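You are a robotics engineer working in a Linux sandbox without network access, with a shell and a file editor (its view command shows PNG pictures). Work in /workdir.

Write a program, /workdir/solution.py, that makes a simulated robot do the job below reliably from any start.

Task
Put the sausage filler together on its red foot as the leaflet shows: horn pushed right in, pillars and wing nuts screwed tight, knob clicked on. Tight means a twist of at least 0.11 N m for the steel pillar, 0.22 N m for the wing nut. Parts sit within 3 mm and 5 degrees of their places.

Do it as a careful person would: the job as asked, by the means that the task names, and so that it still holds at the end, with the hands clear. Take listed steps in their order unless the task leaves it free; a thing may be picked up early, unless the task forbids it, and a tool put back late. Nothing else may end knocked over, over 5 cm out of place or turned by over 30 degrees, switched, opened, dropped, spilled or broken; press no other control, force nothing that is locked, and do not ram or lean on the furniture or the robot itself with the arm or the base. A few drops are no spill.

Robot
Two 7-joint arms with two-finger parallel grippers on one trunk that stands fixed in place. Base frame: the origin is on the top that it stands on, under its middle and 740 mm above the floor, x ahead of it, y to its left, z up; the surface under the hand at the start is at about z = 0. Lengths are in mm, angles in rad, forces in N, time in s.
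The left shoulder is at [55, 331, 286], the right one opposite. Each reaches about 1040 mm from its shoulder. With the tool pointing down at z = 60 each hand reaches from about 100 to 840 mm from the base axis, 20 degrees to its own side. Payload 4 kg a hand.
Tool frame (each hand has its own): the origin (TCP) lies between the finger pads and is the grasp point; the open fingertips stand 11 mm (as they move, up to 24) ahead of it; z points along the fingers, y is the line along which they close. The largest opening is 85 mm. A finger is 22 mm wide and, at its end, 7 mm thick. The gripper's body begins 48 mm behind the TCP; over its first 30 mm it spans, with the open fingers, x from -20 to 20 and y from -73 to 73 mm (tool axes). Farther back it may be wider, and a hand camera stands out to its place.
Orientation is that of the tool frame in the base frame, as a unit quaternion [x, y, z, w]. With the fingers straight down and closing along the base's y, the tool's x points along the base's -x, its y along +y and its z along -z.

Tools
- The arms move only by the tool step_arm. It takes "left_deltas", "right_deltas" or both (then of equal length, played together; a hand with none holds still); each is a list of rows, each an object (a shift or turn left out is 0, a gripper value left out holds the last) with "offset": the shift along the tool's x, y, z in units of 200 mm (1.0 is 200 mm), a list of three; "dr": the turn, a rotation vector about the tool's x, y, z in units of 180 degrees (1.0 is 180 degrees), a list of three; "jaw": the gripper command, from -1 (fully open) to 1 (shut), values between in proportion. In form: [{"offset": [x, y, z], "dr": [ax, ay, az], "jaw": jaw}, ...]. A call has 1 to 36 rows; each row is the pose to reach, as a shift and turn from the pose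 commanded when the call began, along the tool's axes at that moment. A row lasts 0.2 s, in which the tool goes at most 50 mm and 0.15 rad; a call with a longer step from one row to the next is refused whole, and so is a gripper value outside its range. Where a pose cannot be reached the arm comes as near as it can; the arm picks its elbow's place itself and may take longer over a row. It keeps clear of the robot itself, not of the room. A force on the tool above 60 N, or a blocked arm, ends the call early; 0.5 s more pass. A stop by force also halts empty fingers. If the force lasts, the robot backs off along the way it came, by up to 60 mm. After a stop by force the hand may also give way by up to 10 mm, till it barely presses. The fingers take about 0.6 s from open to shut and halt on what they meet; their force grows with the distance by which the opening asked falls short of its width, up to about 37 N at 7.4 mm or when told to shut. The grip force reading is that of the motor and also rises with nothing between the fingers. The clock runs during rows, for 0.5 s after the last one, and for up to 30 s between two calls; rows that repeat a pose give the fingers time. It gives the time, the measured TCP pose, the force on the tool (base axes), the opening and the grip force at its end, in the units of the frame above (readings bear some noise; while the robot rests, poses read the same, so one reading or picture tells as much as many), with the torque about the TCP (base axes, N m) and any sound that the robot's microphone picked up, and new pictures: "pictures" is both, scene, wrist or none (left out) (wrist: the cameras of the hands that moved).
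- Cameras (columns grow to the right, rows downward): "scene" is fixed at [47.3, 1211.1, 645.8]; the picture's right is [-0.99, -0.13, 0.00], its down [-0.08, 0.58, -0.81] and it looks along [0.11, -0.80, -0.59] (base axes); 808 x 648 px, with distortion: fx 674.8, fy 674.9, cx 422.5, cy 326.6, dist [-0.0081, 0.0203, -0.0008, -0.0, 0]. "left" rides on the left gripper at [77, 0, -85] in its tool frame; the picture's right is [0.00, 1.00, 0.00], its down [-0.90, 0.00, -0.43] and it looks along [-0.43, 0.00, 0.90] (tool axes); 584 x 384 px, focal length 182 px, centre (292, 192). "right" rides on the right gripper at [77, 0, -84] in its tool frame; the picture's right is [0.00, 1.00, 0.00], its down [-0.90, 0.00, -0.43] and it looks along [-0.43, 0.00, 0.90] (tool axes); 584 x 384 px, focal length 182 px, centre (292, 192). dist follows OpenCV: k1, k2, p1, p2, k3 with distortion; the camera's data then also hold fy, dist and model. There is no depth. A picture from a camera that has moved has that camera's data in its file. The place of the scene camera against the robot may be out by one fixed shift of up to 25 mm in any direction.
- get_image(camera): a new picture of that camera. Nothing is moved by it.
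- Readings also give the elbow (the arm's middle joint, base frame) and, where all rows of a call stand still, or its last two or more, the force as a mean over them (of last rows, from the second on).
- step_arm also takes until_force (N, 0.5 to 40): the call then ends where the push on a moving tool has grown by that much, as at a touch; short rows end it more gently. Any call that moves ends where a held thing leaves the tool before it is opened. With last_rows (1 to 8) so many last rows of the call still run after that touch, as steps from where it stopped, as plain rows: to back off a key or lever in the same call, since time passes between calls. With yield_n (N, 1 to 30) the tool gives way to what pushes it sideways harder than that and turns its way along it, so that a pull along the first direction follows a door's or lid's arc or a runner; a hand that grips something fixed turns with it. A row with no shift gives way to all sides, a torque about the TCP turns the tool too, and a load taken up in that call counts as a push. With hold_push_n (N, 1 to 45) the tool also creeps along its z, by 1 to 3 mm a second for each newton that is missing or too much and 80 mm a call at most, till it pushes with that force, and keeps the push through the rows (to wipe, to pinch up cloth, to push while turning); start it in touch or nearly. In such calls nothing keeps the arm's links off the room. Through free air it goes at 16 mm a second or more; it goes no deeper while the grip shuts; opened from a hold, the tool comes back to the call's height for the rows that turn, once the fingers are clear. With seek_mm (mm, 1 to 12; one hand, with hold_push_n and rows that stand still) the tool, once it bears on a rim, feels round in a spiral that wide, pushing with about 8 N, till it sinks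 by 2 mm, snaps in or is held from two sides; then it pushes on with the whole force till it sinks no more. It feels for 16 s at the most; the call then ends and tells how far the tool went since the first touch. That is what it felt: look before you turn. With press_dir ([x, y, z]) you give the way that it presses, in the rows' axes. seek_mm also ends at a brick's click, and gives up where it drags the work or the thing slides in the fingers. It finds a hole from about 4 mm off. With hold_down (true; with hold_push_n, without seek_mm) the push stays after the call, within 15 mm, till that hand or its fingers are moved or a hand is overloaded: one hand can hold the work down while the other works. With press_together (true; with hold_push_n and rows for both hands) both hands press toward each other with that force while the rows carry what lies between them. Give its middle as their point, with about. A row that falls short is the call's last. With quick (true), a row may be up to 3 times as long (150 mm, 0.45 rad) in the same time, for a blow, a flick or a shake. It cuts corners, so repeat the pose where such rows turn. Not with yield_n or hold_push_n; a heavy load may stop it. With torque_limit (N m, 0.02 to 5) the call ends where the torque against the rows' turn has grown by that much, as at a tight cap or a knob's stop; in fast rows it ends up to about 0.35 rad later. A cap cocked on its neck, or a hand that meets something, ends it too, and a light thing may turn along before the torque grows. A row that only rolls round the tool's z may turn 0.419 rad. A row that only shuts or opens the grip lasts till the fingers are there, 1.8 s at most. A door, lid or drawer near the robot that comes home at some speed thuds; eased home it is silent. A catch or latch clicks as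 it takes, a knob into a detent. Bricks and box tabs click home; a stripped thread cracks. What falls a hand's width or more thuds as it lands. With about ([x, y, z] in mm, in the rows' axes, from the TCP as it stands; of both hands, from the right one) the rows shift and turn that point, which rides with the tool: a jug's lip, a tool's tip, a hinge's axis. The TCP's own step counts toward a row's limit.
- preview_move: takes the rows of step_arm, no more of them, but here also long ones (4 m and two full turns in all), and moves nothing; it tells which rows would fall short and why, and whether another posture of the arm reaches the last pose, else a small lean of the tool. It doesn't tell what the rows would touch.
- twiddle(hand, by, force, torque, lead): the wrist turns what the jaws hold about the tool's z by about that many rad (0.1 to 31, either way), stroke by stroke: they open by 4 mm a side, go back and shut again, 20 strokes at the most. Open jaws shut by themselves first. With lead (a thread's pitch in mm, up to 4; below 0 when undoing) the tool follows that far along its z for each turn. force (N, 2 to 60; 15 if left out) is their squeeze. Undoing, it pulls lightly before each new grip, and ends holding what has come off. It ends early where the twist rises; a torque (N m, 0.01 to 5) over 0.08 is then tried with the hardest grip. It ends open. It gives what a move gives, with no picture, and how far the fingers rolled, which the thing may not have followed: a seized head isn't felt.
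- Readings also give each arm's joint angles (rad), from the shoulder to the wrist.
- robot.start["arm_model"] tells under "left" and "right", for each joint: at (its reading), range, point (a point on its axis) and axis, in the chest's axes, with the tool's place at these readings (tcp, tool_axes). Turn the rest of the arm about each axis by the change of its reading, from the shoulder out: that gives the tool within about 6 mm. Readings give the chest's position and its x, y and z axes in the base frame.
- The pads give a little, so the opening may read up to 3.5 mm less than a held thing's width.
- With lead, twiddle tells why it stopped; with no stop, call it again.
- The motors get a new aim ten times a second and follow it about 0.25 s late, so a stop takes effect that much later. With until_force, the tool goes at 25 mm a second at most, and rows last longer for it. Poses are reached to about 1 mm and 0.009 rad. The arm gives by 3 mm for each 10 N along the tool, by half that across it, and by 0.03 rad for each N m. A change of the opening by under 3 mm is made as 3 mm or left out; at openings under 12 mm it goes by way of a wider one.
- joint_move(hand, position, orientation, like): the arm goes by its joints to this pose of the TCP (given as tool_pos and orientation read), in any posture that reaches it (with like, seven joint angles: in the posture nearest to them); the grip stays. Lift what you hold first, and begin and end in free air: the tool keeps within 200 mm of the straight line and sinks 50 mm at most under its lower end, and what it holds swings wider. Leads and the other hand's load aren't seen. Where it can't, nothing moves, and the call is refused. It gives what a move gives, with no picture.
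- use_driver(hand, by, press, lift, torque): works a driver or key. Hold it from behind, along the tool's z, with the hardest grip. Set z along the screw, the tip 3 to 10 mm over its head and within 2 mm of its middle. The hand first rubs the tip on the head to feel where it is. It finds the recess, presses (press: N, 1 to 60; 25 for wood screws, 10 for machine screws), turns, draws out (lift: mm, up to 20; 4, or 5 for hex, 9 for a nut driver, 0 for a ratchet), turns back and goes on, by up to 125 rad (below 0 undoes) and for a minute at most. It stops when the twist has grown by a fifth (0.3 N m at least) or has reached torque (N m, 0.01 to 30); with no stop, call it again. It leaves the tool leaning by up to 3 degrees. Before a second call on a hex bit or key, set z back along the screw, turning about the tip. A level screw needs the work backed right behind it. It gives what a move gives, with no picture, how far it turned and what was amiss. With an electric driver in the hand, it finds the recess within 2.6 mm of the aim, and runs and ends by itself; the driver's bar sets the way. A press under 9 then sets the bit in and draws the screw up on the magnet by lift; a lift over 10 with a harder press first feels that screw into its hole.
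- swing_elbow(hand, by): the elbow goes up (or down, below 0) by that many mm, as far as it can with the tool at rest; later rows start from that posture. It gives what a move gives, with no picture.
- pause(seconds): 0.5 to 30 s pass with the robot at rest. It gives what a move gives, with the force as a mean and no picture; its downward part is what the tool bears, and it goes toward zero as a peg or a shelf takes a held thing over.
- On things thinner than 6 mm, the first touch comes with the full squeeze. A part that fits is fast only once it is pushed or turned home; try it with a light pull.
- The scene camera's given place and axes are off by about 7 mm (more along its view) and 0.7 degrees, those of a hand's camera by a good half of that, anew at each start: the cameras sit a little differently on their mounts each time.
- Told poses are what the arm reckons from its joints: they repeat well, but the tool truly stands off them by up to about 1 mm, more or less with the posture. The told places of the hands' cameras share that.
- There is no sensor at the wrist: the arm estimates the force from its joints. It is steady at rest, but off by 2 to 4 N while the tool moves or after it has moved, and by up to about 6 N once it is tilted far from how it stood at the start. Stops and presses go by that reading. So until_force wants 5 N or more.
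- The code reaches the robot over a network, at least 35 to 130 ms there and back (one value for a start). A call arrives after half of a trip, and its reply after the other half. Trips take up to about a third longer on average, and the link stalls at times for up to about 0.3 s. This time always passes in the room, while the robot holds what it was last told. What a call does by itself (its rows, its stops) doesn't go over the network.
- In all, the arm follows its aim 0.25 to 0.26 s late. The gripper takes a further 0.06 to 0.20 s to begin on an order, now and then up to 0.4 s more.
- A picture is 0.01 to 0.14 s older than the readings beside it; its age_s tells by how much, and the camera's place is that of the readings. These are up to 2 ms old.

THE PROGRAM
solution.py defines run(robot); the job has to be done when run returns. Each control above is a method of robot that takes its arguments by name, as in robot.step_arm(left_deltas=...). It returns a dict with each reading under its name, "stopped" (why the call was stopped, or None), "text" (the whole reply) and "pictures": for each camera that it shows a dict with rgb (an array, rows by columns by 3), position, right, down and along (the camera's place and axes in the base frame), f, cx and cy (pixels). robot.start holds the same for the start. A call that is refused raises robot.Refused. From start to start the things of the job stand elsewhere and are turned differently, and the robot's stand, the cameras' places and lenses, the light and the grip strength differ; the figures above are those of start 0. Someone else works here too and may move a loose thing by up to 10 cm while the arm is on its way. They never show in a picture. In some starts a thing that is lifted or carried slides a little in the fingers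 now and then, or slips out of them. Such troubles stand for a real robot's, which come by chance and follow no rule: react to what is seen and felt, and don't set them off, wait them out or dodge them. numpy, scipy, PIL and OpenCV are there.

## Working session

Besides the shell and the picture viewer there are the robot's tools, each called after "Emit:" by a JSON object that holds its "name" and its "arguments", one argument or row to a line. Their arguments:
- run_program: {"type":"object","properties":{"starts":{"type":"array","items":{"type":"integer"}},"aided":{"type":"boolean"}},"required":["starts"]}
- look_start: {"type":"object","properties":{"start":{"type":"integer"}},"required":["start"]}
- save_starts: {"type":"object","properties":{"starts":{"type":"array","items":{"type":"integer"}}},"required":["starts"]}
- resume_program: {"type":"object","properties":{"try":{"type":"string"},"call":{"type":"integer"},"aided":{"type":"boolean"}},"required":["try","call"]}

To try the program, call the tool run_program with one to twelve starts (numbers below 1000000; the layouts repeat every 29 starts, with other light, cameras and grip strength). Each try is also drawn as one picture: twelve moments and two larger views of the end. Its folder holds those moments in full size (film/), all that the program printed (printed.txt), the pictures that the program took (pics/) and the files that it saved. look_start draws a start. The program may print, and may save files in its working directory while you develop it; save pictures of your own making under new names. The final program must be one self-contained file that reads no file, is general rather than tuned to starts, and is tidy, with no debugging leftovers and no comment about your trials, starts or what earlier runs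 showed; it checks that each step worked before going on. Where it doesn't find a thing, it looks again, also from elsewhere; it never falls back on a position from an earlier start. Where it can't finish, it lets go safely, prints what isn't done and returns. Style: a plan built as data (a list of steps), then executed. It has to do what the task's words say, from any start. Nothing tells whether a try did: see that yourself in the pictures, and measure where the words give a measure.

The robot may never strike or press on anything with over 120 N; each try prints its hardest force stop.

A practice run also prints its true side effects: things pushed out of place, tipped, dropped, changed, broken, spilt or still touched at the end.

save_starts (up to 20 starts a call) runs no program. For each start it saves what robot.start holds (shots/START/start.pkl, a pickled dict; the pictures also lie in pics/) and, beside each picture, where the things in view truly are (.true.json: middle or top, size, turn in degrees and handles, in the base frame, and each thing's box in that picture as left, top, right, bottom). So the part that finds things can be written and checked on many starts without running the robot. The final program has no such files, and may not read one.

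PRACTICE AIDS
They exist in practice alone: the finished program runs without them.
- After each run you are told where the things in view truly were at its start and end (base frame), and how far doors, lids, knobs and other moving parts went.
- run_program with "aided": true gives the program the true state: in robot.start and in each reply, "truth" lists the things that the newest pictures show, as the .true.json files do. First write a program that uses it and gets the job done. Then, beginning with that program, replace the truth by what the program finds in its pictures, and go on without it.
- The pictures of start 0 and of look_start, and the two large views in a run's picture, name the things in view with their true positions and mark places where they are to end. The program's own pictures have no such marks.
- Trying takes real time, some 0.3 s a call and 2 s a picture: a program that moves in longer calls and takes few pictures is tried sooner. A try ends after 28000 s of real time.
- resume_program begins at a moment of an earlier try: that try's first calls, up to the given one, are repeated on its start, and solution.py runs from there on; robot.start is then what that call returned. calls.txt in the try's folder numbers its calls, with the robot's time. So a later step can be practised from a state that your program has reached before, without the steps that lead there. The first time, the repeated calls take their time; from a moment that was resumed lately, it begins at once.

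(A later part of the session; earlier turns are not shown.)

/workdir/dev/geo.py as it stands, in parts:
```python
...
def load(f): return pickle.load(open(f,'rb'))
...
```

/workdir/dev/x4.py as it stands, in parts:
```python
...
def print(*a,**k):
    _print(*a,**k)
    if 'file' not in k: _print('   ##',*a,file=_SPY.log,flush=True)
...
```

```bash
cd /workdir && cat src/30_vision.py src/35_search.py src/40_arm.py src/50_room.py
```

```text
# ------------------------------------------------------------------ pictures

LENS_SPREAD = np.array([3, 3, 3, 0.006, 0.006, 0.006])
ON_TABLE = np.array([20, 20, 0, 0, 0, 0.5])
ASKEW = np.array([20, 20, 5, 0.1, 0.1, 0.5])
ON_SEAT = np.array([1.5, 1.5, 3, 0.03, 0.03, 0.3])

Fit = namedtuple("Fit", "pose support")


class Lens:
    """Where a hand's camera sits: its told mount, and the error of that mount."""

    def __init__(self):
        self.error = np.zeros(6)
        self.sightings = []
        self.mount = self.offset = None

    def note(self, tool, camera):
        """Learn the mount, and the steady offset between told camera places and told tool places."""
        self.sightings.append((tool, camera))
        terms = np.vstack([np.c_[tool.R, np.eye(3)] for tool, _ in self.sightings] + [0.2 * np.eye(6)[3:]])
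        gaps = np.concatenate([camera.p - tool.p for tool, camera in self.sightings] + [np.zeros(3)])
        place, self.offset = np.split(np.linalg.lstsq(terms, gaps, rcond=None)[0], 2)
        axes = Rotation.from_matrix([tool.R.T @ camera.R for tool, camera in self.sightings])
        self.mount = Pose(place, axes.mean().as_matrix())


class View:
    """One picture of a hand's camera."""

    def __init__(self, picture, lens, tool, opening):
        axes = np.c_[picture["right"], picture["down"], picture["along"]]
        self.told = Pose(np.array(picture["position"], float), Rotation.from_matrix(axes).as_matrix())
        self.focal = picture["f"]
        self.centre = np.array([picture["cx"], picture["cy"]]) - 0.5
        self.image = cv2.GaussianBlur(picture["rgb"].astype(np.float32), (0, 0), 0.6)
        self.lens, self.opening = lens, opening
        lens.note(tool, self.told)

    @property
    def tool(self):
        return self.told.moved(-self.lens.offset) @ self.lens.mount.inverse()

    def camera(self, change=0):
        error = self.lens.error + change
        return self.told.moved(-self.lens.offset) @ Pose(error[:3], turn(error[3:]))

    def project(self, points, change=0):
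        local = self.camera(change).inverse().apply(points)
        return self.centre + self.focal * local[..., :2] / np.maximum(local[..., 2:], 1)

    def sample(self, image, pixels, how=cv2.INTER_LINEAR):
        """The image's values at rows or grids of pixels; 0 outside it."""
        grid = np.atleast_3d(pixels.T).T.astype(np.float32)
        values = cv2.remap(image, grid, None, how)
        return values if pixels.ndim == 3 else values[0]

    @cached_property
    def fingers(self):
        return Shape(*[box(*np.add(ranges, (-1.2, 1.2))) for ranges in hand_boxes(self.opening)[:11]])

    @cached_property
    def clear(self):
        """1 where the picture shows the room, 0 on the hand and along the border."""
        mask = np.pad(np.ones(np.subtract(self.image.shape[:2], 2), np.float32), 1)
        for solid in self.fingers.solids:
            paint(mask, self.project(self.tool.apply(np.maximum(solid.corners, (-99, -99, -92)))), 0)
        return mask

    @cached_property
    def tints(self):
        """Lightness, redness and yellowness as logarithms, so that the light only adds to them."""
        return np.log(self.image + 8) @ np.float32([[1 / 6, 1 / 6, 1 / 6], [1, -1, 0], [0, 1, -1]]).T

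    def from_level(self, z):
        """The homography from the level plane at this height into the picture."""
        camera = self.camera()
        return np.c_[self.focal * X, self.focal * Y, [*self.centre, 1]] @ camera.R.T @ np.c_[X, Y, z * Z - camera.p]

    def shows(self, points):
        """Which points lie in the picture, and not behind the fingers."""
        pixels = self.project(points)
        inside = np.all((pixels > 3) & (pixels < np.array(self.image.shape[1::-1]) - 4), axis=1)
        to_tool = self.tool.inverse()
        return inside & ~self.fingers.hides(to_tool.apply(points), to_tool.apply(self.camera().p))

    def outline(self, shape, pose, screens=()):
        """The shape's edge points that show here, with their pixels and normals in the picture."""
        eye = self.camera().p
        points, directions = shape.outline(pose.inverse().apply(eye))
        shown = self.shows(pose.apply(points))
        for screen, where in screens:
            shown &= ~screen.hides((where.inverse() @ pose).apply(points), where.inverse().apply(eye))
        points, directions = points[shown], directions[shown]
        pixels = self.project(pose.apply(points))
        along = self.project(pose.apply(points + 0.1 * directions)) - pixels
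        return points, pixels, along[:, ::-1] * (1, -1) / (length(along)[:, None] + 1e-9)

    def edges_near(self, pixels, normals, reach):
        """For each pixel, how far along its normal the best edge lies, and how clear it is (0 to 1)."""
        if not len(pixels):
            return np.zeros(0), np.zeros(0)
        steps = np.arange(-reach - 1, reach + 1.01, 0.5)
        profile = self.sample(self.image, pixels[:, None] + steps[:, None] * normals[:, None], cv2.INTER_CUBIC)
        slope = length(profile[:, 2:] - profile[:, :-2])
        before, here, after, steps = slope[:, :-2], slope[:, 1:-1], slope[:, 2:], steps[2:-2]
        merit = here * (here >= before) * (here >= after) * np.exp(-0.5 * (steps / reach) ** 2)
        best = np.arange(len(pixels)), merit.argmax(1)
        bend = np.minimum(before[best] - 2 * here[best] + after[best], -1e-6)
        offsets = steps[best[1]] + np.clip(0.25 * (before[best] - after[best]) / bend, -0.5, 0.5)
        contrast = (merit[best] > 0) * here[best] / (profile.mean((1, 2)) + 20)
        return offsets, contrast ** 2 / (contrast ** 2 + 0.15 ** 2)


def best_of(fits):
    return max(fits, key=lambda found: found.support)


def support(shape, pose, views, screens=()):
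    """The share of the shape's outline that lies on edges in the pictures."""
    found = [view.edges_near(*view.outline(shape, pose, screens)[1:], 2) for view in views]
    offsets, clearness = np.hstack(found)
    return (clearness * np.exp(-0.5 * (offsets / 0.7) ** 2)).sum() / (len(offsets) + 10)


def fit(shape, pose, views, spread, reaches=(6, 4, 2.5, 1.5, 1.5), axes=np.eye(3), about=(0, 0, 0),
        screens=(), lens=None):
    """Lay the shape's outline on the edges in the pictures.

    spread tells how far the pose may be off, along and about the given axes. With a lens, that
    camera's place on the hand is corrected too. Screens are (shape, pose) of things in the way.
    """
    spread = np.r_[spread, LENS_SPREAD * (lens is not None)]
    free = np.flatnonzero(spread)
    drift = np.r_[np.zeros(6), lens.error if lens else np.zeros(6)]

    def changed(change):
        return pose.nudged(np.r_[axes @ change[:3], axes @ change[3:6]], np.asarray(about, float))

    def misses(change):
        where = changed(change)
        return np.concatenate([((view.project(where.apply(points), change[6:]) - aims) * normals).sum(1)
                               for view, points, aims, normals, _ in matches])

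    for reach in reaches:
        matches = []
        for view in views:
            points, pixels, normals = view.outline(shape, pose, screens)
            offsets, clearness = view.edges_near(pixels, normals, reach)
            matches.append((view, points, pixels + offsets[:, None] * normals, normals, clearness))
        clearness = np.concatenate([match[-1] for match in matches])
        miss = misses(np.zeros(12))
        slopes = np.array([(misses(1e-3 * spread * unit) - miss) / 1e-3 for unit in np.eye(12)[free]]).T
        step = np.zeros(len(free))
        for scale in reach * np.array([1, 0.5, 0.3, 0.3]):
            weighted = slopes.T * clearness / (1 + ((miss + slopes @ step) / scale) ** 2)
            step = -np.linalg.solve(weighted @ slopes + np.eye(len(free)),
                                    weighted @ miss + drift[free] / spread[free])
        change = np.zeros(12)
        change[free] = step * spread[free]
        pose, drift = changed(change), drift + change
        if lens:
            lens.error = drift[6:]
    return Fit(pose, support(shape, pose, views, screens))
# ------------------------------------------------------------------ finding things

PIXEL, RIM = 2.0, 80.0
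TALLEST = 290.0
SHADE = np.array([-0.75, 0.3, 0.1])

Sighting = namedtuple("Sighting", "rating part")


def locate(kind, pose, views, reaches, screens=(), spread=ON_TABLE):
    """Fit a thing that is at rest, in the pictures that were taken nearest to it."""
    nearest = sorted(views, key=lambda view: length(view.camera().apply(100 * Z) - pose.p))[:5]
    spread = spread * (1, 1, 1, 1, 1, not kind.is_round(pose))
    return fit(kind.shape, pose, nearest, spread, reaches, about=kind.shape.middle, screens=screens)


def sketch(kind, pose):
    """The thing's tints as seen from straight above, with shade round it and in its deep holes."""
    half = int(length(pose.apply(kind.shape.corners)[:, :2]).max() / PIXEL) + 11
    image = np.zeros((4 * (2 * half + 1), 4 * (2 * half + 1), 3), np.float32)
    pieces = [(solid, 4 * (pose.apply(solid.corners)[:, :2] / PIXEL + half) + 1.5) for solid in kind.shape.solids]
    for _, pixels in pieces:
        paint(image, pixels, 0.7 * SHADE)
    image = cv2.GaussianBlur(image, (0, 0), 12)
    for solid, pixels in pieces:
        deep = np.ptp(solid.corners[:, 0]) < 3 * solid.corners[:, 2].max()
        paint(image, pixels, kind.tint if solid.opaque else deep * np.maximum(kind.tint + SHADE, -0.6))
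    image = cv2.resize(image, None, fx=0.25, fy=0.25, interpolation=cv2.INTER_AREA)
    return np.dstack([cv2.GaussianBlur(image[..., 0], (0, 0), 0.7), cv2.GaussianBlur(image[..., 1:], (0, 0), 1.5)])


class Overview:
    """The table within a reach (along x and y) of a point as seen from above, merged from several pictures."""

    def __init__(self, views, centre, reach, screens=()):
        self.views = views
        self.pieces = [pose.apply(solid.corners) for shape, pose in screens for solid in shape.solids]
        self.xs, self.ys = np.meshgrid(*[c + np.arange(-r - RIM, r + RIM, PIXEL) for c, r in zip(centre, reach)])

    def picture(self, level):
        """The tints, sharp at this height; where the screens hide that from all sides, the table's tint."""
        xs, ys = self.xs, self.ys
        to_table = np.c_[PIXEL * X, PIXEL * Y, [xs[0, 0], ys[0, 0], 1]]
        table = np.median([view.tints[20:200:9, 200:380:9] for view in self.views], axis=(0, 1, 2))
        total, weights = 1e-6 * table, 1e-6
        for view in self.views:
            (x, y, z), clear = view.camera().p, view.clear.copy()
            for corners in self.pieces:
                if corners[:, 2].max() > level + 10 and view.camera().inverse().apply(corners)[:, 2].min() > 10:
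                    paint(clear, view.project(corners), 0)
            to_view = view.from_level(level) @ to_table
            tints, clear = [warp(image, to_view, xs.shape[::-1]) for image in (view.tints, clear)]
            steepness = 1 / (1 + np.float32(((xs - x) ** 2 + (ys - y) ** 2) / (z - level) ** 2))
            weight = (clear * steepness ** 6)[..., None]
            total, weights = total + weight * tints, weights + weight
        return total / weights

    @staticmethod
    def likeness(picture, stencil):
        """For each pixel, how well the tints round it agree with the stencil."""
        window = grow(np.float32(length(stencil) > 0.3 * length(stencil).max()), 7)
        window /= window.sum()
        stencil = stencil - np.tensordot(window, stencil)
        strength = np.sqrt((window * length(stencil) ** 2).sum())
        variance = cv2.filter2D((picture ** 2).sum(2), -1, window) - (cv2.filter2D(picture, -1, window) ** 2).sum(2)
        agreement = sum(cv2.filter2D(picture[..., k], -1, window * stencil[..., k] / strength) for k in range(3))
        return agreement / np.sqrt(np.maximum(variance, 0) + (0.4 * strength) ** 2)

    def sightings(self, kind, rests, count=10):
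        """The places where the colours speak most for such a thing."""
        rim = round(RIM / PIXEL)
        within = np.pad(np.ones(np.subtract(self.xs.shape, 2 * rim), bool), rim)
        for rest in rests:
            lying = kind.resting(rest)
            period, radius = 2 * PI / len(kind.alike(lying)), length(lying.apply(kind.shape.corners)[:, :2]).max()
            step = period if kind.is_round(lying) else min(0.3, 9 / radius)
            poses = [upright(0, 0, 0, yaw) @ lying for yaw in np.arange(0, period, step)]
            picture = self.picture(rest.level)
            scores = np.array([self.likeness(picture, sketch(kind, pose)) for pose in poses], np.float32)
            best = scores.max(0)
            peaks = zip(*np.nonzero((best == grow(best, 3)) & (best > 0.1) & within))
            for peak in sorted(peaks, key=lambda peak: -best[peak])[:count]:
                pose = poses[scores[:, *peak].argmax()].moved([self.xs[peak], self.ys[peak], 0])
                yield Sighting(best[peak], Part(kind, pose))


def relief(view, neighbours):
    """Points of the room that this picture and its neighbours agree on."""
    def detail(of):
        fine = (of.tints - cv2.GaussianBlur(of.tints, (0, 0), 2.5)) * np.float32([2, 0.7, 0.7])
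        return fine * (1 - grow(1 - of.clear, 4))[..., None]

    def mean(image):
        return cv2.blur(cv2.transform(image, np.ones((1, 3), np.float32)), (7, 7))[::2, ::2]

    left, width, height = 60, 464, 288
    from_crop = np.c_[X, Y, [left, 0, 1]]
    own, others = detail(view)[:height, left:left + width], [detail(other) for other in neighbours]
    eye, energy = view.camera().p, mean(own ** 2) + 0.002
    parallax = view.focal * max(length(other.camera().p - eye) for other in neighbours)
    levels = eye[2] - parallax / np.arange(parallax / (eye[2] + 25), parallax / max(eye[2] - TALLEST, 110))
    scores = []
    for z in levels:
        to_level = np.linalg.inv(view.from_level(z)) @ from_crop
        warped = [warp(image, other.from_level(z) @ to_level, (width, height))
                  for image, other in zip(others, neighbours)]
        scores.append(np.min([2 * mean(own * image) / (energy + mean(image ** 2)) for image in warped], axis=0))
    scores, numbers = np.array(scores), np.arange(len(levels))
    best, level = scores.max(0), scores.argmax(0)
    rival = np.where(np.abs(numbers[:, None, None] - level) > 3, scores, 0).max(0)
    rows, columns = np.nonzero((best > 0.7) & (rival < best - 0.2) & (level > 0) & (level < numbers[-1]))
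    below, at, above = [scores[level[rows, columns] + k, rows, columns] for k in (-1, 0, 1)]
    z = np.interp(level[rows, columns] + 0.5 * (below - above) / (below - 2 * at + above - 1e-9), numbers, levels)
    rays = np.c_[(2 * np.c_[columns + left / 2, rows] - view.centre) / view.focal, np.ones(len(z))] @ view.camera().R.T
    return eye + rays * ((z - eye[2]) / rays[:, 2])[:, None]
# ------------------------------------------------------------------ the arms

ROW_SHIFT, ROW_TURN, ROWS_PER_CALL = 45.0, 0.135, 36
LONGEST_LEG = 1.2
WIDEST = 85.0
UPPER_ARM, FOREARM, WRIST_BEHIND = 421.0, 314.5, 310.0
JOINTS_LOW = np.array([-2.2, -2.0, -1, 0.3, -2.5, 0.2, -2.9])
JOINTS_HIGH = np.array([1.55, 2.0, 1, 2.46, 2.5, 1.97, 2.9])
HALF_TURN = np.array([-0.55, 0, 0, 0, 0, 0, 2.8])  # how the left arm's joints share a clockwise half turn of the tool
HIGH, OPEN_TABLE = 320.0, 230.0


class Trouble(Exception):
    """A move or a check that did not work out."""


class Hindrance(Trouble):
    """A move that the arm would not or could not make."""


class Obstacle(Trouble):
    """A touch on a way that should have been free."""


def line(start, end, shift=ROW_SHIFT, angle=ROW_TURN, about=(0, 0, 0)):
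    """Poses along the straight way from start to end."""
    change = np.r_[end.apply(about) - start.apply(about), turn_of(end.R @ start.R.T)]
    count = int(1 + max(length(change[:3]) / shift, length(change[3:]) / angle))
    return [start.nudged(change * (k + 1) / count, np.asarray(about, float)) for k in range(count)]


class Rig:
    """The robot with its newest readings."""

    def __init__(self, robot):
        self.robot, self.readings, self.snaps = robot, robot.start, 0
        self.arms = [Arm(self, side) for side in ("left", "right")]

    def call(self, control, **arguments):
        try:
            reply = getattr(self.robot, control)(**arguments)
        except self.robot.Refused as refusal:
            raise Hindrance(f"{control} was refused: {refusal}") from refusal
        if "left_tool_pos" in reply:
            self.readings = reply
        self.snaps += "snap" in reply["text"].partition("heard:")[2]
        if "left the tool" in reply["text"]:
            raise Trouble("the part slipped out of the fingers")
        return reply


class Arm:
    """One arm with its hand and camera."""

    def __init__(self, rig, side):
        self.rig, self.side, self.lens = rig, side, Lens()
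        self.shoulder = np.r_[rig.readings["arm_model"][side]["point"][0][:2], 0] + rig.readings["chest position"]
        self.outward = np.sign(self.shoulder[1])

    def reading(self, name):
        return np.array(self.rig.readings[f"{self.side}_{name}"], float)

    @property
    def pose(self):
        return Pose(self.reading("tool_pos"), Rotation.from_quat(self.reading("orientation")).as_matrix())

    @property
    def opening(self):
        return float(self.reading("width"))

    @property
    def sag(self):
        """Height to spare for the dip that the tool makes while the elbow comes back on top."""
        return 30 * abs(self.reading("joint angles")[2])

    def joints(self, pose):
        """The joint angles at this pose with the elbow on top; the right arm's mirror the left arm's."""
        wrist = pose.p - WRIST_BEHIND * pose.R[:, 2] - self.shoulder
        elbow = np.arccos(np.clip((wrist @ wrist - UPPER_ARM ** 2 - FOREARM ** 2) / (2 * UPPER_ARM * FOREARM), -1, 1))
        lean = np.arctan2(length(wrist[:2]), wrist[2]) - bearing(UPPER_ARM * X + FOREARM * heading(elbow))
        rest = (turn(bearing(wrist) * Z) @ turn((lean + elbow) * Y)).T @ pose.R
        left = [-bearing(wrist), lean, 0, elbow, bearing(rest[:, 2]), np.arccos(min(rest[2, 2], 1)), -bearing(rest[2])]
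        return left * self.outward ** np.arange(1, 8)

    def pose_at(self, joints):
        """The tool's pose at these joint angles, with the elbow on top."""
        swing, lean, _, elbow, twist, bend, roll = joints * self.outward ** np.arange(1, 8)
        upper, lower = [turn(-swing * Z) @ turn(angle * Y) for angle in (lean, lean + elbow)]
        R = lower @ turn(twist * Z) @ turn(bend * Y) @ turn((roll + PI) * Z)
        return Pose(self.shoulder + (UPPER_ARM * upper + FOREARM * lower + WRIST_BEHIND * R)[:, 2], R)

    def way(self, start, end, count=30):
        """The poses through which the tool passes when the joints go evenly from start to end."""
        first, last = self.joints(start), self.joints(end)
        first[6] = self.reading("joint angles")[6]
        return [self.pose_at(joints) for joints in np.linspace(first, last, count)]

    def slack(self, pose, screwing=False):
        """How far the joints stay from their limits between this pose and high above it."""
        joints = [self.joints(pose), self.joints(pose.at_height(HIGH))]
        joints.append(joints[0] + screwing * self.outward * HALF_TURN)
        return min((joints - JOINTS_LOW).min(), (JOINTS_HIGH - joints).min())

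    def perch(self, point, roll=0.0):
        """A high and easy pose from which the hand looks down on the point."""
        way = np.maximum(point, (OPEN_TABLE, -np.inf, 0)) - self.shoulder
        azimuth = self.outward * np.clip(self.outward * bearing(way), -1.1, 1.4)
        place = self.shoulder + np.clip(length(way[:2]), 270, 570) * heading(azimuth)
        return Pose(place, pointing_down(azimuth + PI + roll)).at_height(HIGH)

    def rows(self, poses, opening=None):
        jaw = {} if opening is None else {"jaw": float(np.clip(1 - 2 * opening / WIDEST, -1, 1))}
        steps = [self.pose.inverse() @ pose for pose in poses]
        return {f"{self.side}_deltas": [
            {"offset": (step.p / 200).tolist(), "dr": (turn_of(step.R) / PI).tolist(), **jaw} for step in steps]}

    def play(self, poses, opening=None, **options):
        """Follow the poses; tells whether something ended the move early."""
        for first in range(0, len(poses), ROWS_PER_CALL):
            some = poses[first:first + ROWS_PER_CALL]
            reply = self.rig.call("step_arm", **self.rows(some, opening), **options)
            if reply["stopped"]:
                return True
            if "out of reach" in reply["text"] and length(self.pose.p - some[-1].p) > 6:
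                raise Hindrance(f"the {self.side} arm does not reach {some[-1].p.round()}")
        return False

    def move(self, goal, opening=None):
        """Go straight to the goal; a hand that starts under load needs a second go."""
        for _ in range(2):
            if self.play(line(self.pose, goal), opening):
                break
            if length(self.pose.p - goal.p) < 6:
                return
        raise Trouble(f"the {self.side} hand was held up at {self.pose.p.round()}")

    def follow(self, stops):
        """Go straight from each of these poses to the next."""
        legs = [(start, end) for start, end in pairwise([self.pose, *stops]) if not np.allclose(start.p, end.p)]
        if self.play([row for start, end in legs for row in line(start, end, 35)]):
            raise Trouble(f"the {self.side} hand was held up at {self.pose.p.round()}")

    def rise(self, height):
        """Go straight up, and on by the joints if the posture that the arm has come into does not allow that."""
        goal = self.pose.at_height(height)
        try:
            self.move(goal)
        except Hindrance:
            self.swing(goal)

    def feel(self, goal, force, pace=2.0):
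        """Go slowly towards the goal, and tell whether a touch came first."""
        return self.play(line(self.pose, goal, pace), until_force=force)

    def swing(self, goal):
        """Go by the joints, which also brings the elbow back on top; in legs that stay near a straight line."""
        legs = 1 + int(abs(self.joints(goal)[0] - self.joints(self.pose)[0]) / LONGEST_LEG)
        for pose in self.way(self.pose, goal, legs + 1)[1:]:
            try:
                stopped = self.rig.call("joint_move", hand=self.side, like=self.joints(pose).tolist(),
                                        position=pose.p.tolist(),
                                        orientation=Rotation.from_matrix(pose.R).as_quat().tolist())["stopped"]
            except Hindrance:
                stopped = self.follow(self.way(self.pose, pose)[1:])
            if stopped or length(self.pose.p - pose.p) > 15:
                raise Trouble(f"the {self.side} arm was held up at {self.pose.p.round()}")

    def spin(self, angle, **options):
        """Roll the tool, anticlockwise from above."""
        count = int(1 + abs(angle) / ROW_TURN)
        return self.play([self.pose @ upright(0, 0, 0, -angle * (k + 1) / count) for k in range(count)], **options)

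    def grip(self, opening):
        self.play([self.pose], opening)

    def look(self):
        picture = self.rig.call("get_image", camera=self.side)["pictures"][self.side]
        return View(picture, self.lens, self.pose, self.opening)
# ------------------------------------------------------------------ the room

CELL = 2.0
MAP_CORNER, MAP_SIZE = np.array([-300.0, -1300.0]), (650, 1300)
BARE = -100.0


class Room:
    """How high things stand over the table, cell by cell."""

    def __init__(self, heights=None):
        self.heights = heights = np.full(MAP_SIZE, BARE, np.float32) if heights is None else heights
        self.grown = cache(lambda margin: grow(heights, margin / CELL))

    @staticmethod
    def cells(points):
        return tuple(np.clip(((points[..., :2] - MAP_CORNER) / CELL + 0.5).astype(int), 0, np.subtract(MAP_SIZE, 1)).T)

    def with_points(self, clouds):
        """With those points that stand clearly above the table and that another cloud bears out."""
        clouds, heights = [cloud[cloud[:, 2] > 14] for cloud in clouds], self.heights.copy()
        everything = KDTree(np.vstack(clouds))
        for cloud in clouds:
            near_all, near_own = [tree.query_ball_point(cloud, 8, return_length=True)
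                                  for tree in (everything, KDTree(cloud))]
            sure = cloud[(near_all >= 8) & (near_all - near_own >= 3)]
            np.maximum.at(heights, self.cells(sure), sure[:, 2])
        return Room(grow(heights, 1))

    def with_things(self, things):
        pieces = [pose.apply(solid.corners) for shape, pose in things for solid in shape.solids]
        layer = Room().heights
        for corners in sorted(pieces, key=lambda corners: corners[:, 2].max()):
            paint(layer, (corners[:, 1::-1] - MAP_CORNER[::-1]) / CELL, corners[:, 2].max())
        return Room(np.maximum(self.heights, layer))

    def without(self, things, margin):
        """Without what was seen of these things."""
        theirs = Room().with_things(things).grown(margin)
        return Room(np.where(self.heights < theirs + 40, np.float32(BARE), self.heights))

    def overlap(self, points, margin):
        """How far the points would have to rise to pass over all that stands within the margin."""
        return (self.grown(margin)[self.cells(points)] - points[:, 2]).max()
```

```bash
cd /workdir && cat src/00_head.py src/10_geometry.py src/25_hand.py src/65_airway.py; cat dev/lib.py | head -80
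```

```text
"""Put the sausage filler together on its red foot, in the order of the leaflet.

Lengths are in mm, angles in rad, forces in N; places are in the robot's base frame.
"""
from collections import Counter, namedtuple
from contextlib import suppress
from dataclasses import dataclass
from functools import cache, cached_property
from itertools import pairwise, product

import cv2
import numpy as np
from scipy.sparse import csr_array
from scipy.sparse.csgraph import dijkstra
from scipy.spatial import ConvexHull, Delaunay, KDTree
from scipy.spatial.transform import Rotation

PI = np.pi
X, Y, Z = np.eye(3)
# ------------------------------------------------------------------ geometry

def wrap(angle, period=2 * PI):
    return (angle + period / 2) % period - period / 2


def turn(vector):
    return Rotation.from_rotvec(vector).as_matrix()


def turn_of(matrix):
    return Rotation.from_matrix(matrix).as_rotvec()


def heading(yaw):
    return np.array([np.cos(yaw), np.sin(yaw), 0.0])


def ring_of(radius, count):
    return [radius * heading(2 * PI * k / count) for k in range(count)]


def bearing(vector):
    return np.arctan2(vector[1], vector[0])


def length(vector):
    return np.linalg.norm(vector, axis=-1)


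class Pose(namedtuple("Pose", "p R")):
    """A place p and axes R (as columns)."""

    def __matmul__(self, other):
        return Pose(self.apply(other.p), self.R @ other.R)

    def apply(self, points):
        return np.asarray(points, float) @ self.R.T + self.p

    def inverse(self):
        return Pose(-self.p @ self.R, self.R.T)

    def moved(self, shift):
        return Pose(self.p + shift, self.R)

    def at_height(self, z):
        return self.moved((z - self.p[2]) * Z)

    def nudged(self, change, about=(0, 0, 0)):
        """Shifted by change[:3], and turned by change[3:] about a point of its own."""
        R = turn(change[3:]) @ self.R
        return Pose(self.apply(about) + change[:3] - R @ about, R)

    @property
    def stands(self):
        """Whether its z is more or less plumb."""
        return abs(self.R[2, 2]) > 0.8

    @property
    def yaw(self):
        return np.arctan2(-self.R[0, 1], self.R[1, 1])


def spun(pose, count):
    """The pose in so many positions round its own z."""
    return [pose @ upright(0, 0, 0, 2 * PI * k / count) for k in range(count)]


def upright(x, y, z=0.0, yaw=0.0):
    return Pose(np.array([x, y, z], float), turn(yaw * Z))


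def pointing_down(yaw, tilt=0.0):
    """Tool axes whose camera faces along yaw; a tilt swings the fingers to the camera's side."""
    return turn(yaw * Z) @ np.diag([-1.0, 1.0, -1.0]) @ turn(tilt * Y)


class Solid:
    """A convex piece between two polygons, with sample points along its edges."""

    def __init__(self, lower, upper, outlined=True, opaque=True):
        self.corners = np.vstack([lower, upper])
        self.planes = np.unique(ConvexHull(self.corners).equations.round(5), axis=0)
        self.outlined, self.opaque = outlined, opaque

    def edges(self, spacing):
        """Rows of point, direction and the normals of the two faces that meet there."""
        lower, upper = np.split(self.corners, 2)
        pairs = [(lower, np.roll(lower, 1, 0)), (upper, np.roll(upper, 1, 0)), (lower, upper)]
        for starts, ends in pairs if self.opaque else pairs[1:2]:
            for a, b in zip(starts, ends):
                touching = np.abs(self.planes @ np.append((a + b) / 2, 1)) < 0.01
                faces = self.planes[touching, :3]
                other = faces[np.argmin(faces @ faces[0])]
                normals = (faces[0], other) if self.opaque else (self.top, self.top)
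                count = max(1, round(length(b - a) / spacing))
                for t in (np.arange(count) + 0.5) / count:
                    yield np.r_[a + t * (b - a), (b - a) / length(b - a), *normals]

    @property
    def top(self):
        lower, upper = np.split(self.corners, 2)
        axis = upper.mean(0) - lower.mean(0)
        return axis / length(axis)

    def hides(self, points, eye):
        """Which of the points lie behind or inside this piece, as seen from the eye."""
        depth = points @ self.planes[:, :3].T + self.planes[:, 3] + 0.4
        slope = (eye - points) @ self.planes[:, :3].T
        share = -depth / np.where(np.abs(slope) < 1e-9, 1e-9, slope)
        enters = np.where(slope < 0, share, 0).max(1)
        leaves = np.where(slope >= 0, share, 1).min(1)
        return enters < leaves


def rod(radius, start, end, end_radius=None, sides=32, at=(0, 0), along=Z, **options):
    """A cylinder, cone or prism; along=X lays it down, and at is then (y, z)."""
    angles = 2 * PI * np.arange(sides) / sides
    ring = np.c_[np.cos(angles), np.sin(angles)]
    order = [0, 1, 2] if along is Z else [2, 0, 1]
    ends = [(radius, start), (end_radius or radius, end)]
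    return Solid(*[np.c_[r * ring + at, np.full(sides, h)][:, order] for r, h in ends], **options)


def hole(radius, height, **options):
    return rod(radius, height - 1, height, opaque=False, **options)


def box(xs, ys, zs, **options):
    outline = [(xs[0], ys[0]), (xs[1], ys[0]), (xs[1], ys[1]), (xs[0], ys[1])]
    return Solid(*[np.array([(x, y, z) for x, y in outline], float) for z in zs], **options)


class Shape:
    """A thing made of convex pieces; of a smooth one only the contour shows."""

    def __init__(self, *solids, spacing=2.5, smooth=False):
        self.solids, self.spacing, self.smooth = solids, spacing, smooth

    @cached_property
    def edges(self):
        return np.array([row for solid in self.solids if solid.outlined
                         for row in solid.edges(self.spacing)])

    @property
    def points(self):
        return self.edges[:, :3]

    @cached_property
    def corners(self):
        return np.vstack([solid.corners for solid in self.solids])

    @cached_property
    def middle(self):
        return (self.corners.min(0) + self.corners.max(0)) / 2

    def holds(self, point, margin):
        return any((solid.planes @ np.append(point, 1)).max() < margin for solid in self.solids)

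    def hides(self, points, eye):
        return np.any([solid.hides(points, eye) for solid in self.solids if solid.opaque], axis=0)

    def outline(self, eye):
        """Points and directions of the edges that show from the eye, in the shape's own axes."""
        points, directions, first, second = np.split(self.edges, 4, axis=1)
        facing = [((eye - points) * normal).sum(1) > 0 for normal in (first, second)]
        cosine = (first * second).sum(1)
        sharp = (cosine < 0.8) | (cosine > 0.9999)
        shows = (facing[0] ^ facing[1]) | (sharp & facing[0])
        beyond = self.smooth * (points[shows] - eye)
        shows[shows] = ~self.hides(points[shows] + beyond, eye)
        return points[shows], directions[shows]


def paint(image, pixels, value):
    """Fill the convex hull of the pixels."""
    hull = cv2.convexHull(pixels.round().astype(np.int32))
    cv2.fillConvexPoly(image, hull, np.atleast_1d(value).astype(float).tolist())


def warp(image, homography, size):
    return cv2.warpPerspective(image, homography, size, flags=cv2.INTER_LINEAR | cv2.WARP_INVERSE_MAP)


def grow(image, radius):
    size = 2 * round(radius) + 1
    return cv2.dilate(image, cv2.getStructuringElement(cv2.MORPH_ELLIPSE, (size, size)))
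# ------------------------------------------------------------------ the hand

def fingertip(opening):
    """How far the fingertips stand ahead of the TCP."""
    return np.sqrt(57 ** 2 - (opening / 2 - 6.3) ** 2) - 33


def hand_boxes(opening):
    """The hand as boxes (x range, y range, z range) in the tool's axes."""
    half, tip = opening / 2, fingertip(opening)
    finger = [((-11, 11), (half, half + 8), (tip - 16, tip)),
              ((-11, 11), (half, half + 11), (tip - 38, tip - 16)),
              ((-15, 15), (half - 2, half + 26), (tip - 60, tip - 40)),
              ((-19, 19), (0, 62 + half / 4), (-104, -62)),
              ((-19, 19), (half / 2, half + 31), (-62, tip - 58))]
    mirrored = [(xs, (-ys[1], -ys[0]), zs) for xs, ys, zs in finger]
    return finger + mirrored + [((-20, 20), (-30, 30), (-62, -48)),
                                ((-53, -30), (-15, 15), (-121, -85)),
                                ((-40, 40), (-40, 40), (-260, -100)),
                                ((60, 100), (-15, 15), (-125, -83)),
                                ((30, 82), (-47, 47), (-172, -143)),
                                ((-60, 60), (-60, 60), (-360, -260))]


@cache
def hand_points(opening):
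    """Points all over those faces of the hand that can come to lie underneath."""
    points = []
    for ranges in hand_boxes(opening):
        xs, ys, zs = [np.linspace(low, high, int((high - low) / 8) + 2) for low, high in ranges]
        points += [*product(xs, ys, zs[-1:]), *product(xs[[0, -1]], ys, zs)]
    return np.array(points)


def touches_hand(points, opening):
    """Whether any of these points, in the tool's axes, comes within 3 mm of the hand behind its pads."""
    return any(np.all((points > low - 3) & (points < high + 3), axis=1).any()
               for low, high in np.transpose(hand_boxes(opening), (0, 2, 1)) if high[0] > 11)
# ------------------------------------------------------------------ carrying low

OVER_TABLE = 25.0
MESH, MESH_ANGLE = 12.0, 0.03
CLOSE, ROOMY = 13, 26


class Airway:
    """A mesh of places round an arm's shoulder, for finding the way on which a held part stays lowest."""

    def __init__(self, arm, points, start, goal):
        self.arm, self.points, self.start, self.goal = arm, points, start, goal
        (first, _), (azimuth, radius) = self.polar(start), self.polar(goal)
        steps = (np.sort([first - azimuth, 0]) + (-0.5, 0.5)) // MESH_ANGLE
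        self.azimuths, self.radii = azimuth + MESH_ANGLE * np.arange(*steps), np.arange(radius % MESH + 60, 860, MESH)
        self.nodes = np.array([*product(self.azimuths, self.radii)])
        self.places = np.array([arm.shoulder[:2] + radius * heading(azimuth)[:2] for azimuth, radius in self.nodes])
        self.links = KDTree(self.nodes / (MESH_ANGLE, MESH)).query_pairs(1.5, output_type="ndarray").T

    def polar(self, pose):
        way = pose.p - self.arm.shoulder
        return bearing(way), length(way[:2])

    def swung(self, pose, azimuth, radius):
        """The pose carried round the shoulder and out from it."""
        place = self.arm.shoulder + radius * heading(azimuth)
        return Pose(place, turn((azimuth - self.polar(pose)[0]) * Z) @ pose.R).at_height(pose.p[2])

    def levels(self, pose, room, margin):
        """For each node, how high the tool has to be there."""
        offsets = self.points @ self.swung(pose, 0, 0).R.T
        offsets = offsets[np.argsort(offsets[:, 2])]
        offsets = offsets[np.unique(offsets[:, :2] // 6, axis=0, return_index=True)[1]]
        spokes = [(offsets[:, None] + np.outer(self.radii, X)) @ turn(azimuth * Z).T + self.arm.shoulder
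                  for azimuth in self.azimuths]
        floors = np.maximum(room.grown(margin) + 15, OVER_TABLE)
        return np.concatenate([(floors[Room.cells(spoke)] - offsets[:, 2]).max(1) for spoke in spokes])

    def risks(self, pose, room, area):
        """For each node, how much it counts against a way: the height of a fall, foreign ground, the arm's limits."""
        arm, lowest = self.arm, (self.points @ pose.R[2]).min()
        spoke = [self.swung(pose, 0, radius).at_height(OVER_TABLE - lowest) for radius in self.radii]
        swings = np.add.outer(-arm.outward * self.azimuths, [arm.joints(place)[0] for place in spoke])
        slack = np.minimum([arm.slack(place) for place in spoke], JOINTS_HIGH[0] - swings)
        strain = 5000 * np.maximum(0.1 - slack, 0).ravel()
        return self.levels(pose, room, ROOMY) + lowest + 30 + 100 * (area.find_simplex(self.places) < 0) + strain

    def ways_from(self, pose, levels, risks):
        """The cost of the best way from the pose to each node, and a function that gives the poses along one."""
        a, b = self.links
        costs = (length(self.places[a] - self.places[b]) + abs(levels[a] - levels[b])) * (risks[a] + risks[b])
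        totals, previous = dijkstra(csr_array((costs, (a, b)), shape=2 * levels.shape), directed=False,
                                    indices=length(self.places - pose.p[:2]).argmin(), return_predecessors=True)

        def poses_back_from(node):
            path = [node]
            while previous[path[-1]] >= 0:
                path.append(previous[path[-1]])
            stops = [self.swung(pose, *self.nodes[node]) for node in path[:-1:2]] + [pose]
            heights = [min(levels[path[k:k + 3]].max(), HIGH + 20) for k in range(0, len(path), 2)]
            return [end.at_height(height) for ends, height in zip(pairwise(stops + [pose]), heights) for end in ends]
        return totals, poses_back_from

    def lowest(self, bench, part):
        """The way as two stretches of poses, between which the tool turns on the spot; it shuns foreign things."""
        room = Room(np.maximum(bench.room(part).heights, bench.others.grown(10)))
        crowded, area = room.with_things(bench.posts), bench.kit_area
        (outward, first), (onward, second) = [
            self.ways_from(pose, self.levels(pose, room, CLOSE), self.risks(pose, crowded, area))
            for pose in (self.start, self.goal)]
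        turning = np.max([self.risks(pose, crowded, area) for pose in self.arm.way(self.start, self.goal, 8)], axis=0)
        node = np.argmin(outward + onward + 600 * turning)
        return first(node)[::-1], second(node)
import sys,os,glob,pickle,json
exec(''.join(open(f).read()+'\n' for f in sorted(glob.glob('/workdir/src/*.py'))))
from sheet import sheet
np.set_printoptions(precision=2,suppress=True,linewidth=200)
def draw(v,sh,pose,size=60,zoom=5,centre=None,gamma=0.7,screens=(),extra=()):
    uv=v.outline(sh,pose,screens)[1]
    c=np.round(((uv.min(0)+uv.max(0))/2 if len(uv) else v.project(pose.p)) if centre is None else centre).astype(int); c=np.clip(c,0,[584,384])
    im=cv2.copyMakeBorder(np.clip(v.image[...,::-1],0,255).astype(np.uint8),300,300,300,300,0)[c[1]+300-size:c[1]+300+size,c[0]+300-size:c[0]+300+size]
    im=cv2.resize((255*(im/255.)**gamma).astype(np.uint8),None,fx=zoom,fy=zoom,interpolation=cv2.INTER_CUBIC)
    for pts,col in [(uv,(0,255,0))]+[(v.outline(s,p)[1],(255,0,255)) for s,p in extra]:
        for u in (pts-c+size+0.5)*zoom-0.5: cv2.circle(im,tuple(int(x) for x in np.round(u*16)),12,col,-1,cv2.LINE_AA,4)
    return im
def run_dir(a):
    n,_,s=str(a).partition(':'); return glob.glob(f'/workdir/runs/{int(n):03d}_start{s or chr(42)}')[0]
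def reply(n,k): return pickle.load(open(f'{run_dir(n)}/r{k:04d}.pkl','rb'))
def crop(n,k,box=(192,100,392,280),zoom=3,gamma=0.7):
    p=list(reply(n,k)['pictures'].values())[0]; im=p['rgb'][box[1]:box[3],box[0]:box[2],::-1]
    im=cv2.resize((255*(im/255.)**gamma).astype(np.uint8),None,fx=zoom,fy=zoom,interpolation=cv2.INTER_CUBIC)
    cv2.putText(im,str(k),(5,20),0,0.6,(0,255,0),2); return im
```

```bash
cd /workdir && cat > dev/pl.py <<'E'
import sys,glob,json,os
n,s=sys.argv[1].split(':'); d=glob.glob(f'/workdir/runs/{int(n):03d}_start{s}')[0]
a,b=int(sys.argv[2]),int(sys.argv[3])
for f in sorted(glob.glob(d+'/pics/*.json'),key=lambda f:int(os.path.basename(f).split('_')[0])):
    k=int(os.path.basename(f).split('_')[0])
    if a<=k<=b:
        p=json.load(open(f)); print(os.path.basename(f)[:-5],[round(x) for x in p['position']],end=' | ')
E
python3 dev/pl.py 73:318 400 760; echo; echo; python3 dev/pl.py 73:321 250 520; cat runs/073_start321/pics/007*.json
```

```text
404_right [287, 249, 281] | 408_right [287, 248, 164] | 418_right [291, -18, 316] | 517_right [370, -43, 316] | 521_right [152, 146, 253] | 525_right [153, 146, 140] | 537_right [279, 240, 114] | 547_left [456, 240, 274] | 551_left [456, 239, 164] | 562_left [376, -6, 316] | 660_left [299, -44, 318] | 664_left [369, -178, 273] | 669_left [370, -178, 156] | 681_right [289, -303, 273] | 683_right [386, -263, 273] | 685_right [346, -160, 273] | 687_right [247, -196, 272] | 694_left [353, -164, 274] | 699_left [354, -164, 156] | 709_left [236, -20, 310] | 711_left [298, -106, 309] | 713_left [389, -41, 309] | 715_left [330, 45, 309] | 721_right [296, 107, 414] | 723_right [245, 46, 414] | 725_right [296, -12, 414] | 727_right [245, -73, 414] | 729_right [295, -133, 414] | 731_right [245, -193, 414] | 733_right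 [295, -253, 415] | 735_right [246, -312, 414] | 737_right [295, -372, 414] | 739_right [245, -433, 414] | 742_right [296, -492, 414] | 744_right [247, -550, 410] | 746_right [294, -601, 402] | 748_right [247, -654, 393] | 750_right [294, -709, 382] | 752_right [246, -764, 372] | 756_left [295, -107, 415] | 758_left [244, -47, 414] | 760_left [295, 14, 415] | 

265_left [235, -112, 294] | 267_left [287, -204, 294] | 269_left [384, -151, 294] | 271_left [336, -58, 294] | 278_right [294, 106, 414] | 280_right [246, 47, 414] | 282_right [296, -15, 415] | 284_right [244, -73, 414] | 286_right [296, -134, 414] | 288_right [245, -193, 414] | 290_right [296, -254, 414] | 292_right [244, -313, 414] | 294_right [296, -374, 414] | 296_right [244, -433, 414] | 298_right [295, -493, 413] | 300_right [245, -551, 411] | 302_right [294, -601, 402] | 304_right [244, -656, 392] | 306_right [296, -710, 382] | 308_right [245, -765, 372] | 313_left [295, -107, 414] | 315_left [247, -47, 415] | 317_left [296, 14, 414] | 319_left [244, 74, 415] | 321_left [297, 134, 415] | 323_left [246, 193, 414] | 325_left [295, 254, 414] | 327_left [245, 313, 414] | 329_left [297, 374, 415] | 331_left [244, 432, 414] | 333_left [296, 493, 414] | 335_left [245, 550, 410] | 337_left [297, 600, 402] | 339_left [245, 656, 393] | 341_left [297, 709, 384] | 343_left [246, 764, 372] | 348_right [260, -451, 228] | 352_right [260, -451, 161] | 362_right [280, -20, 213] | 371_right [280, -20, 229] | 374_right [305, -208, 316] | 376_right [385, -140, 294] | 378_right [316, -55, 294] | 380_right [234, -118, 294] | 383_right [305, -208, 294] | 385_right [385, -141, 295] | 387_right [317, -55, 294] | 389_right [234, -117, 294] | 392_right [294, 106, 414] | 394_right [246, 47, 414] | 396_right [294, -14, 414] | 398_right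 [244, -74, 414] | 400_right [297, -135, 414] | 402_right [244, -193, 414] | 404_right [296, -255, 415] | 406_right [244, -314, 414] | 409_right [295, -373, 413] | 411_right [246, -434, 415] | 413_right [295, -494, 414] | 415_right [245, -550, 410] | 417_right [295, -601, 401] | 419_right [244, -656, 393] | 421_right [296, -709, 382] | 423_right [244, -765, 372] | 427_left [296, -107, 414] | 429_left [246, -45, 415] | 431_left [295, 12, 414] | 433_left [245, 74, 415] | 435_left [297, 134, 416] | 437_left [245, 193, 414] | 439_left [297, 253, 414] | 441_left [246, 312, 415] | 443_left [296, 375, 415] | 445_left [244, 432, 414] | 447_left [296, 492, 414] | 449_left [244, 551, 412] | 452_left [295, 600, 401] | 454_left [248, 655, 394] | 456_left [295, 709, 383] | 458_left [246, 764, 373] | 463_right [353, -265, 273] | 467_right [352, -264, 249] | 478_right [290, -56, 379] | 487_right [291, -60, 309] | 491_right [172, 105, 263] | 496_right [172, 104, 144] | 505_right [310, -218, 328] | 513_right [310, -218, 284] | 517_right [459, 196, 272] | cat: 'runs/073_start321/pics/007*.json': No such file or directory
```

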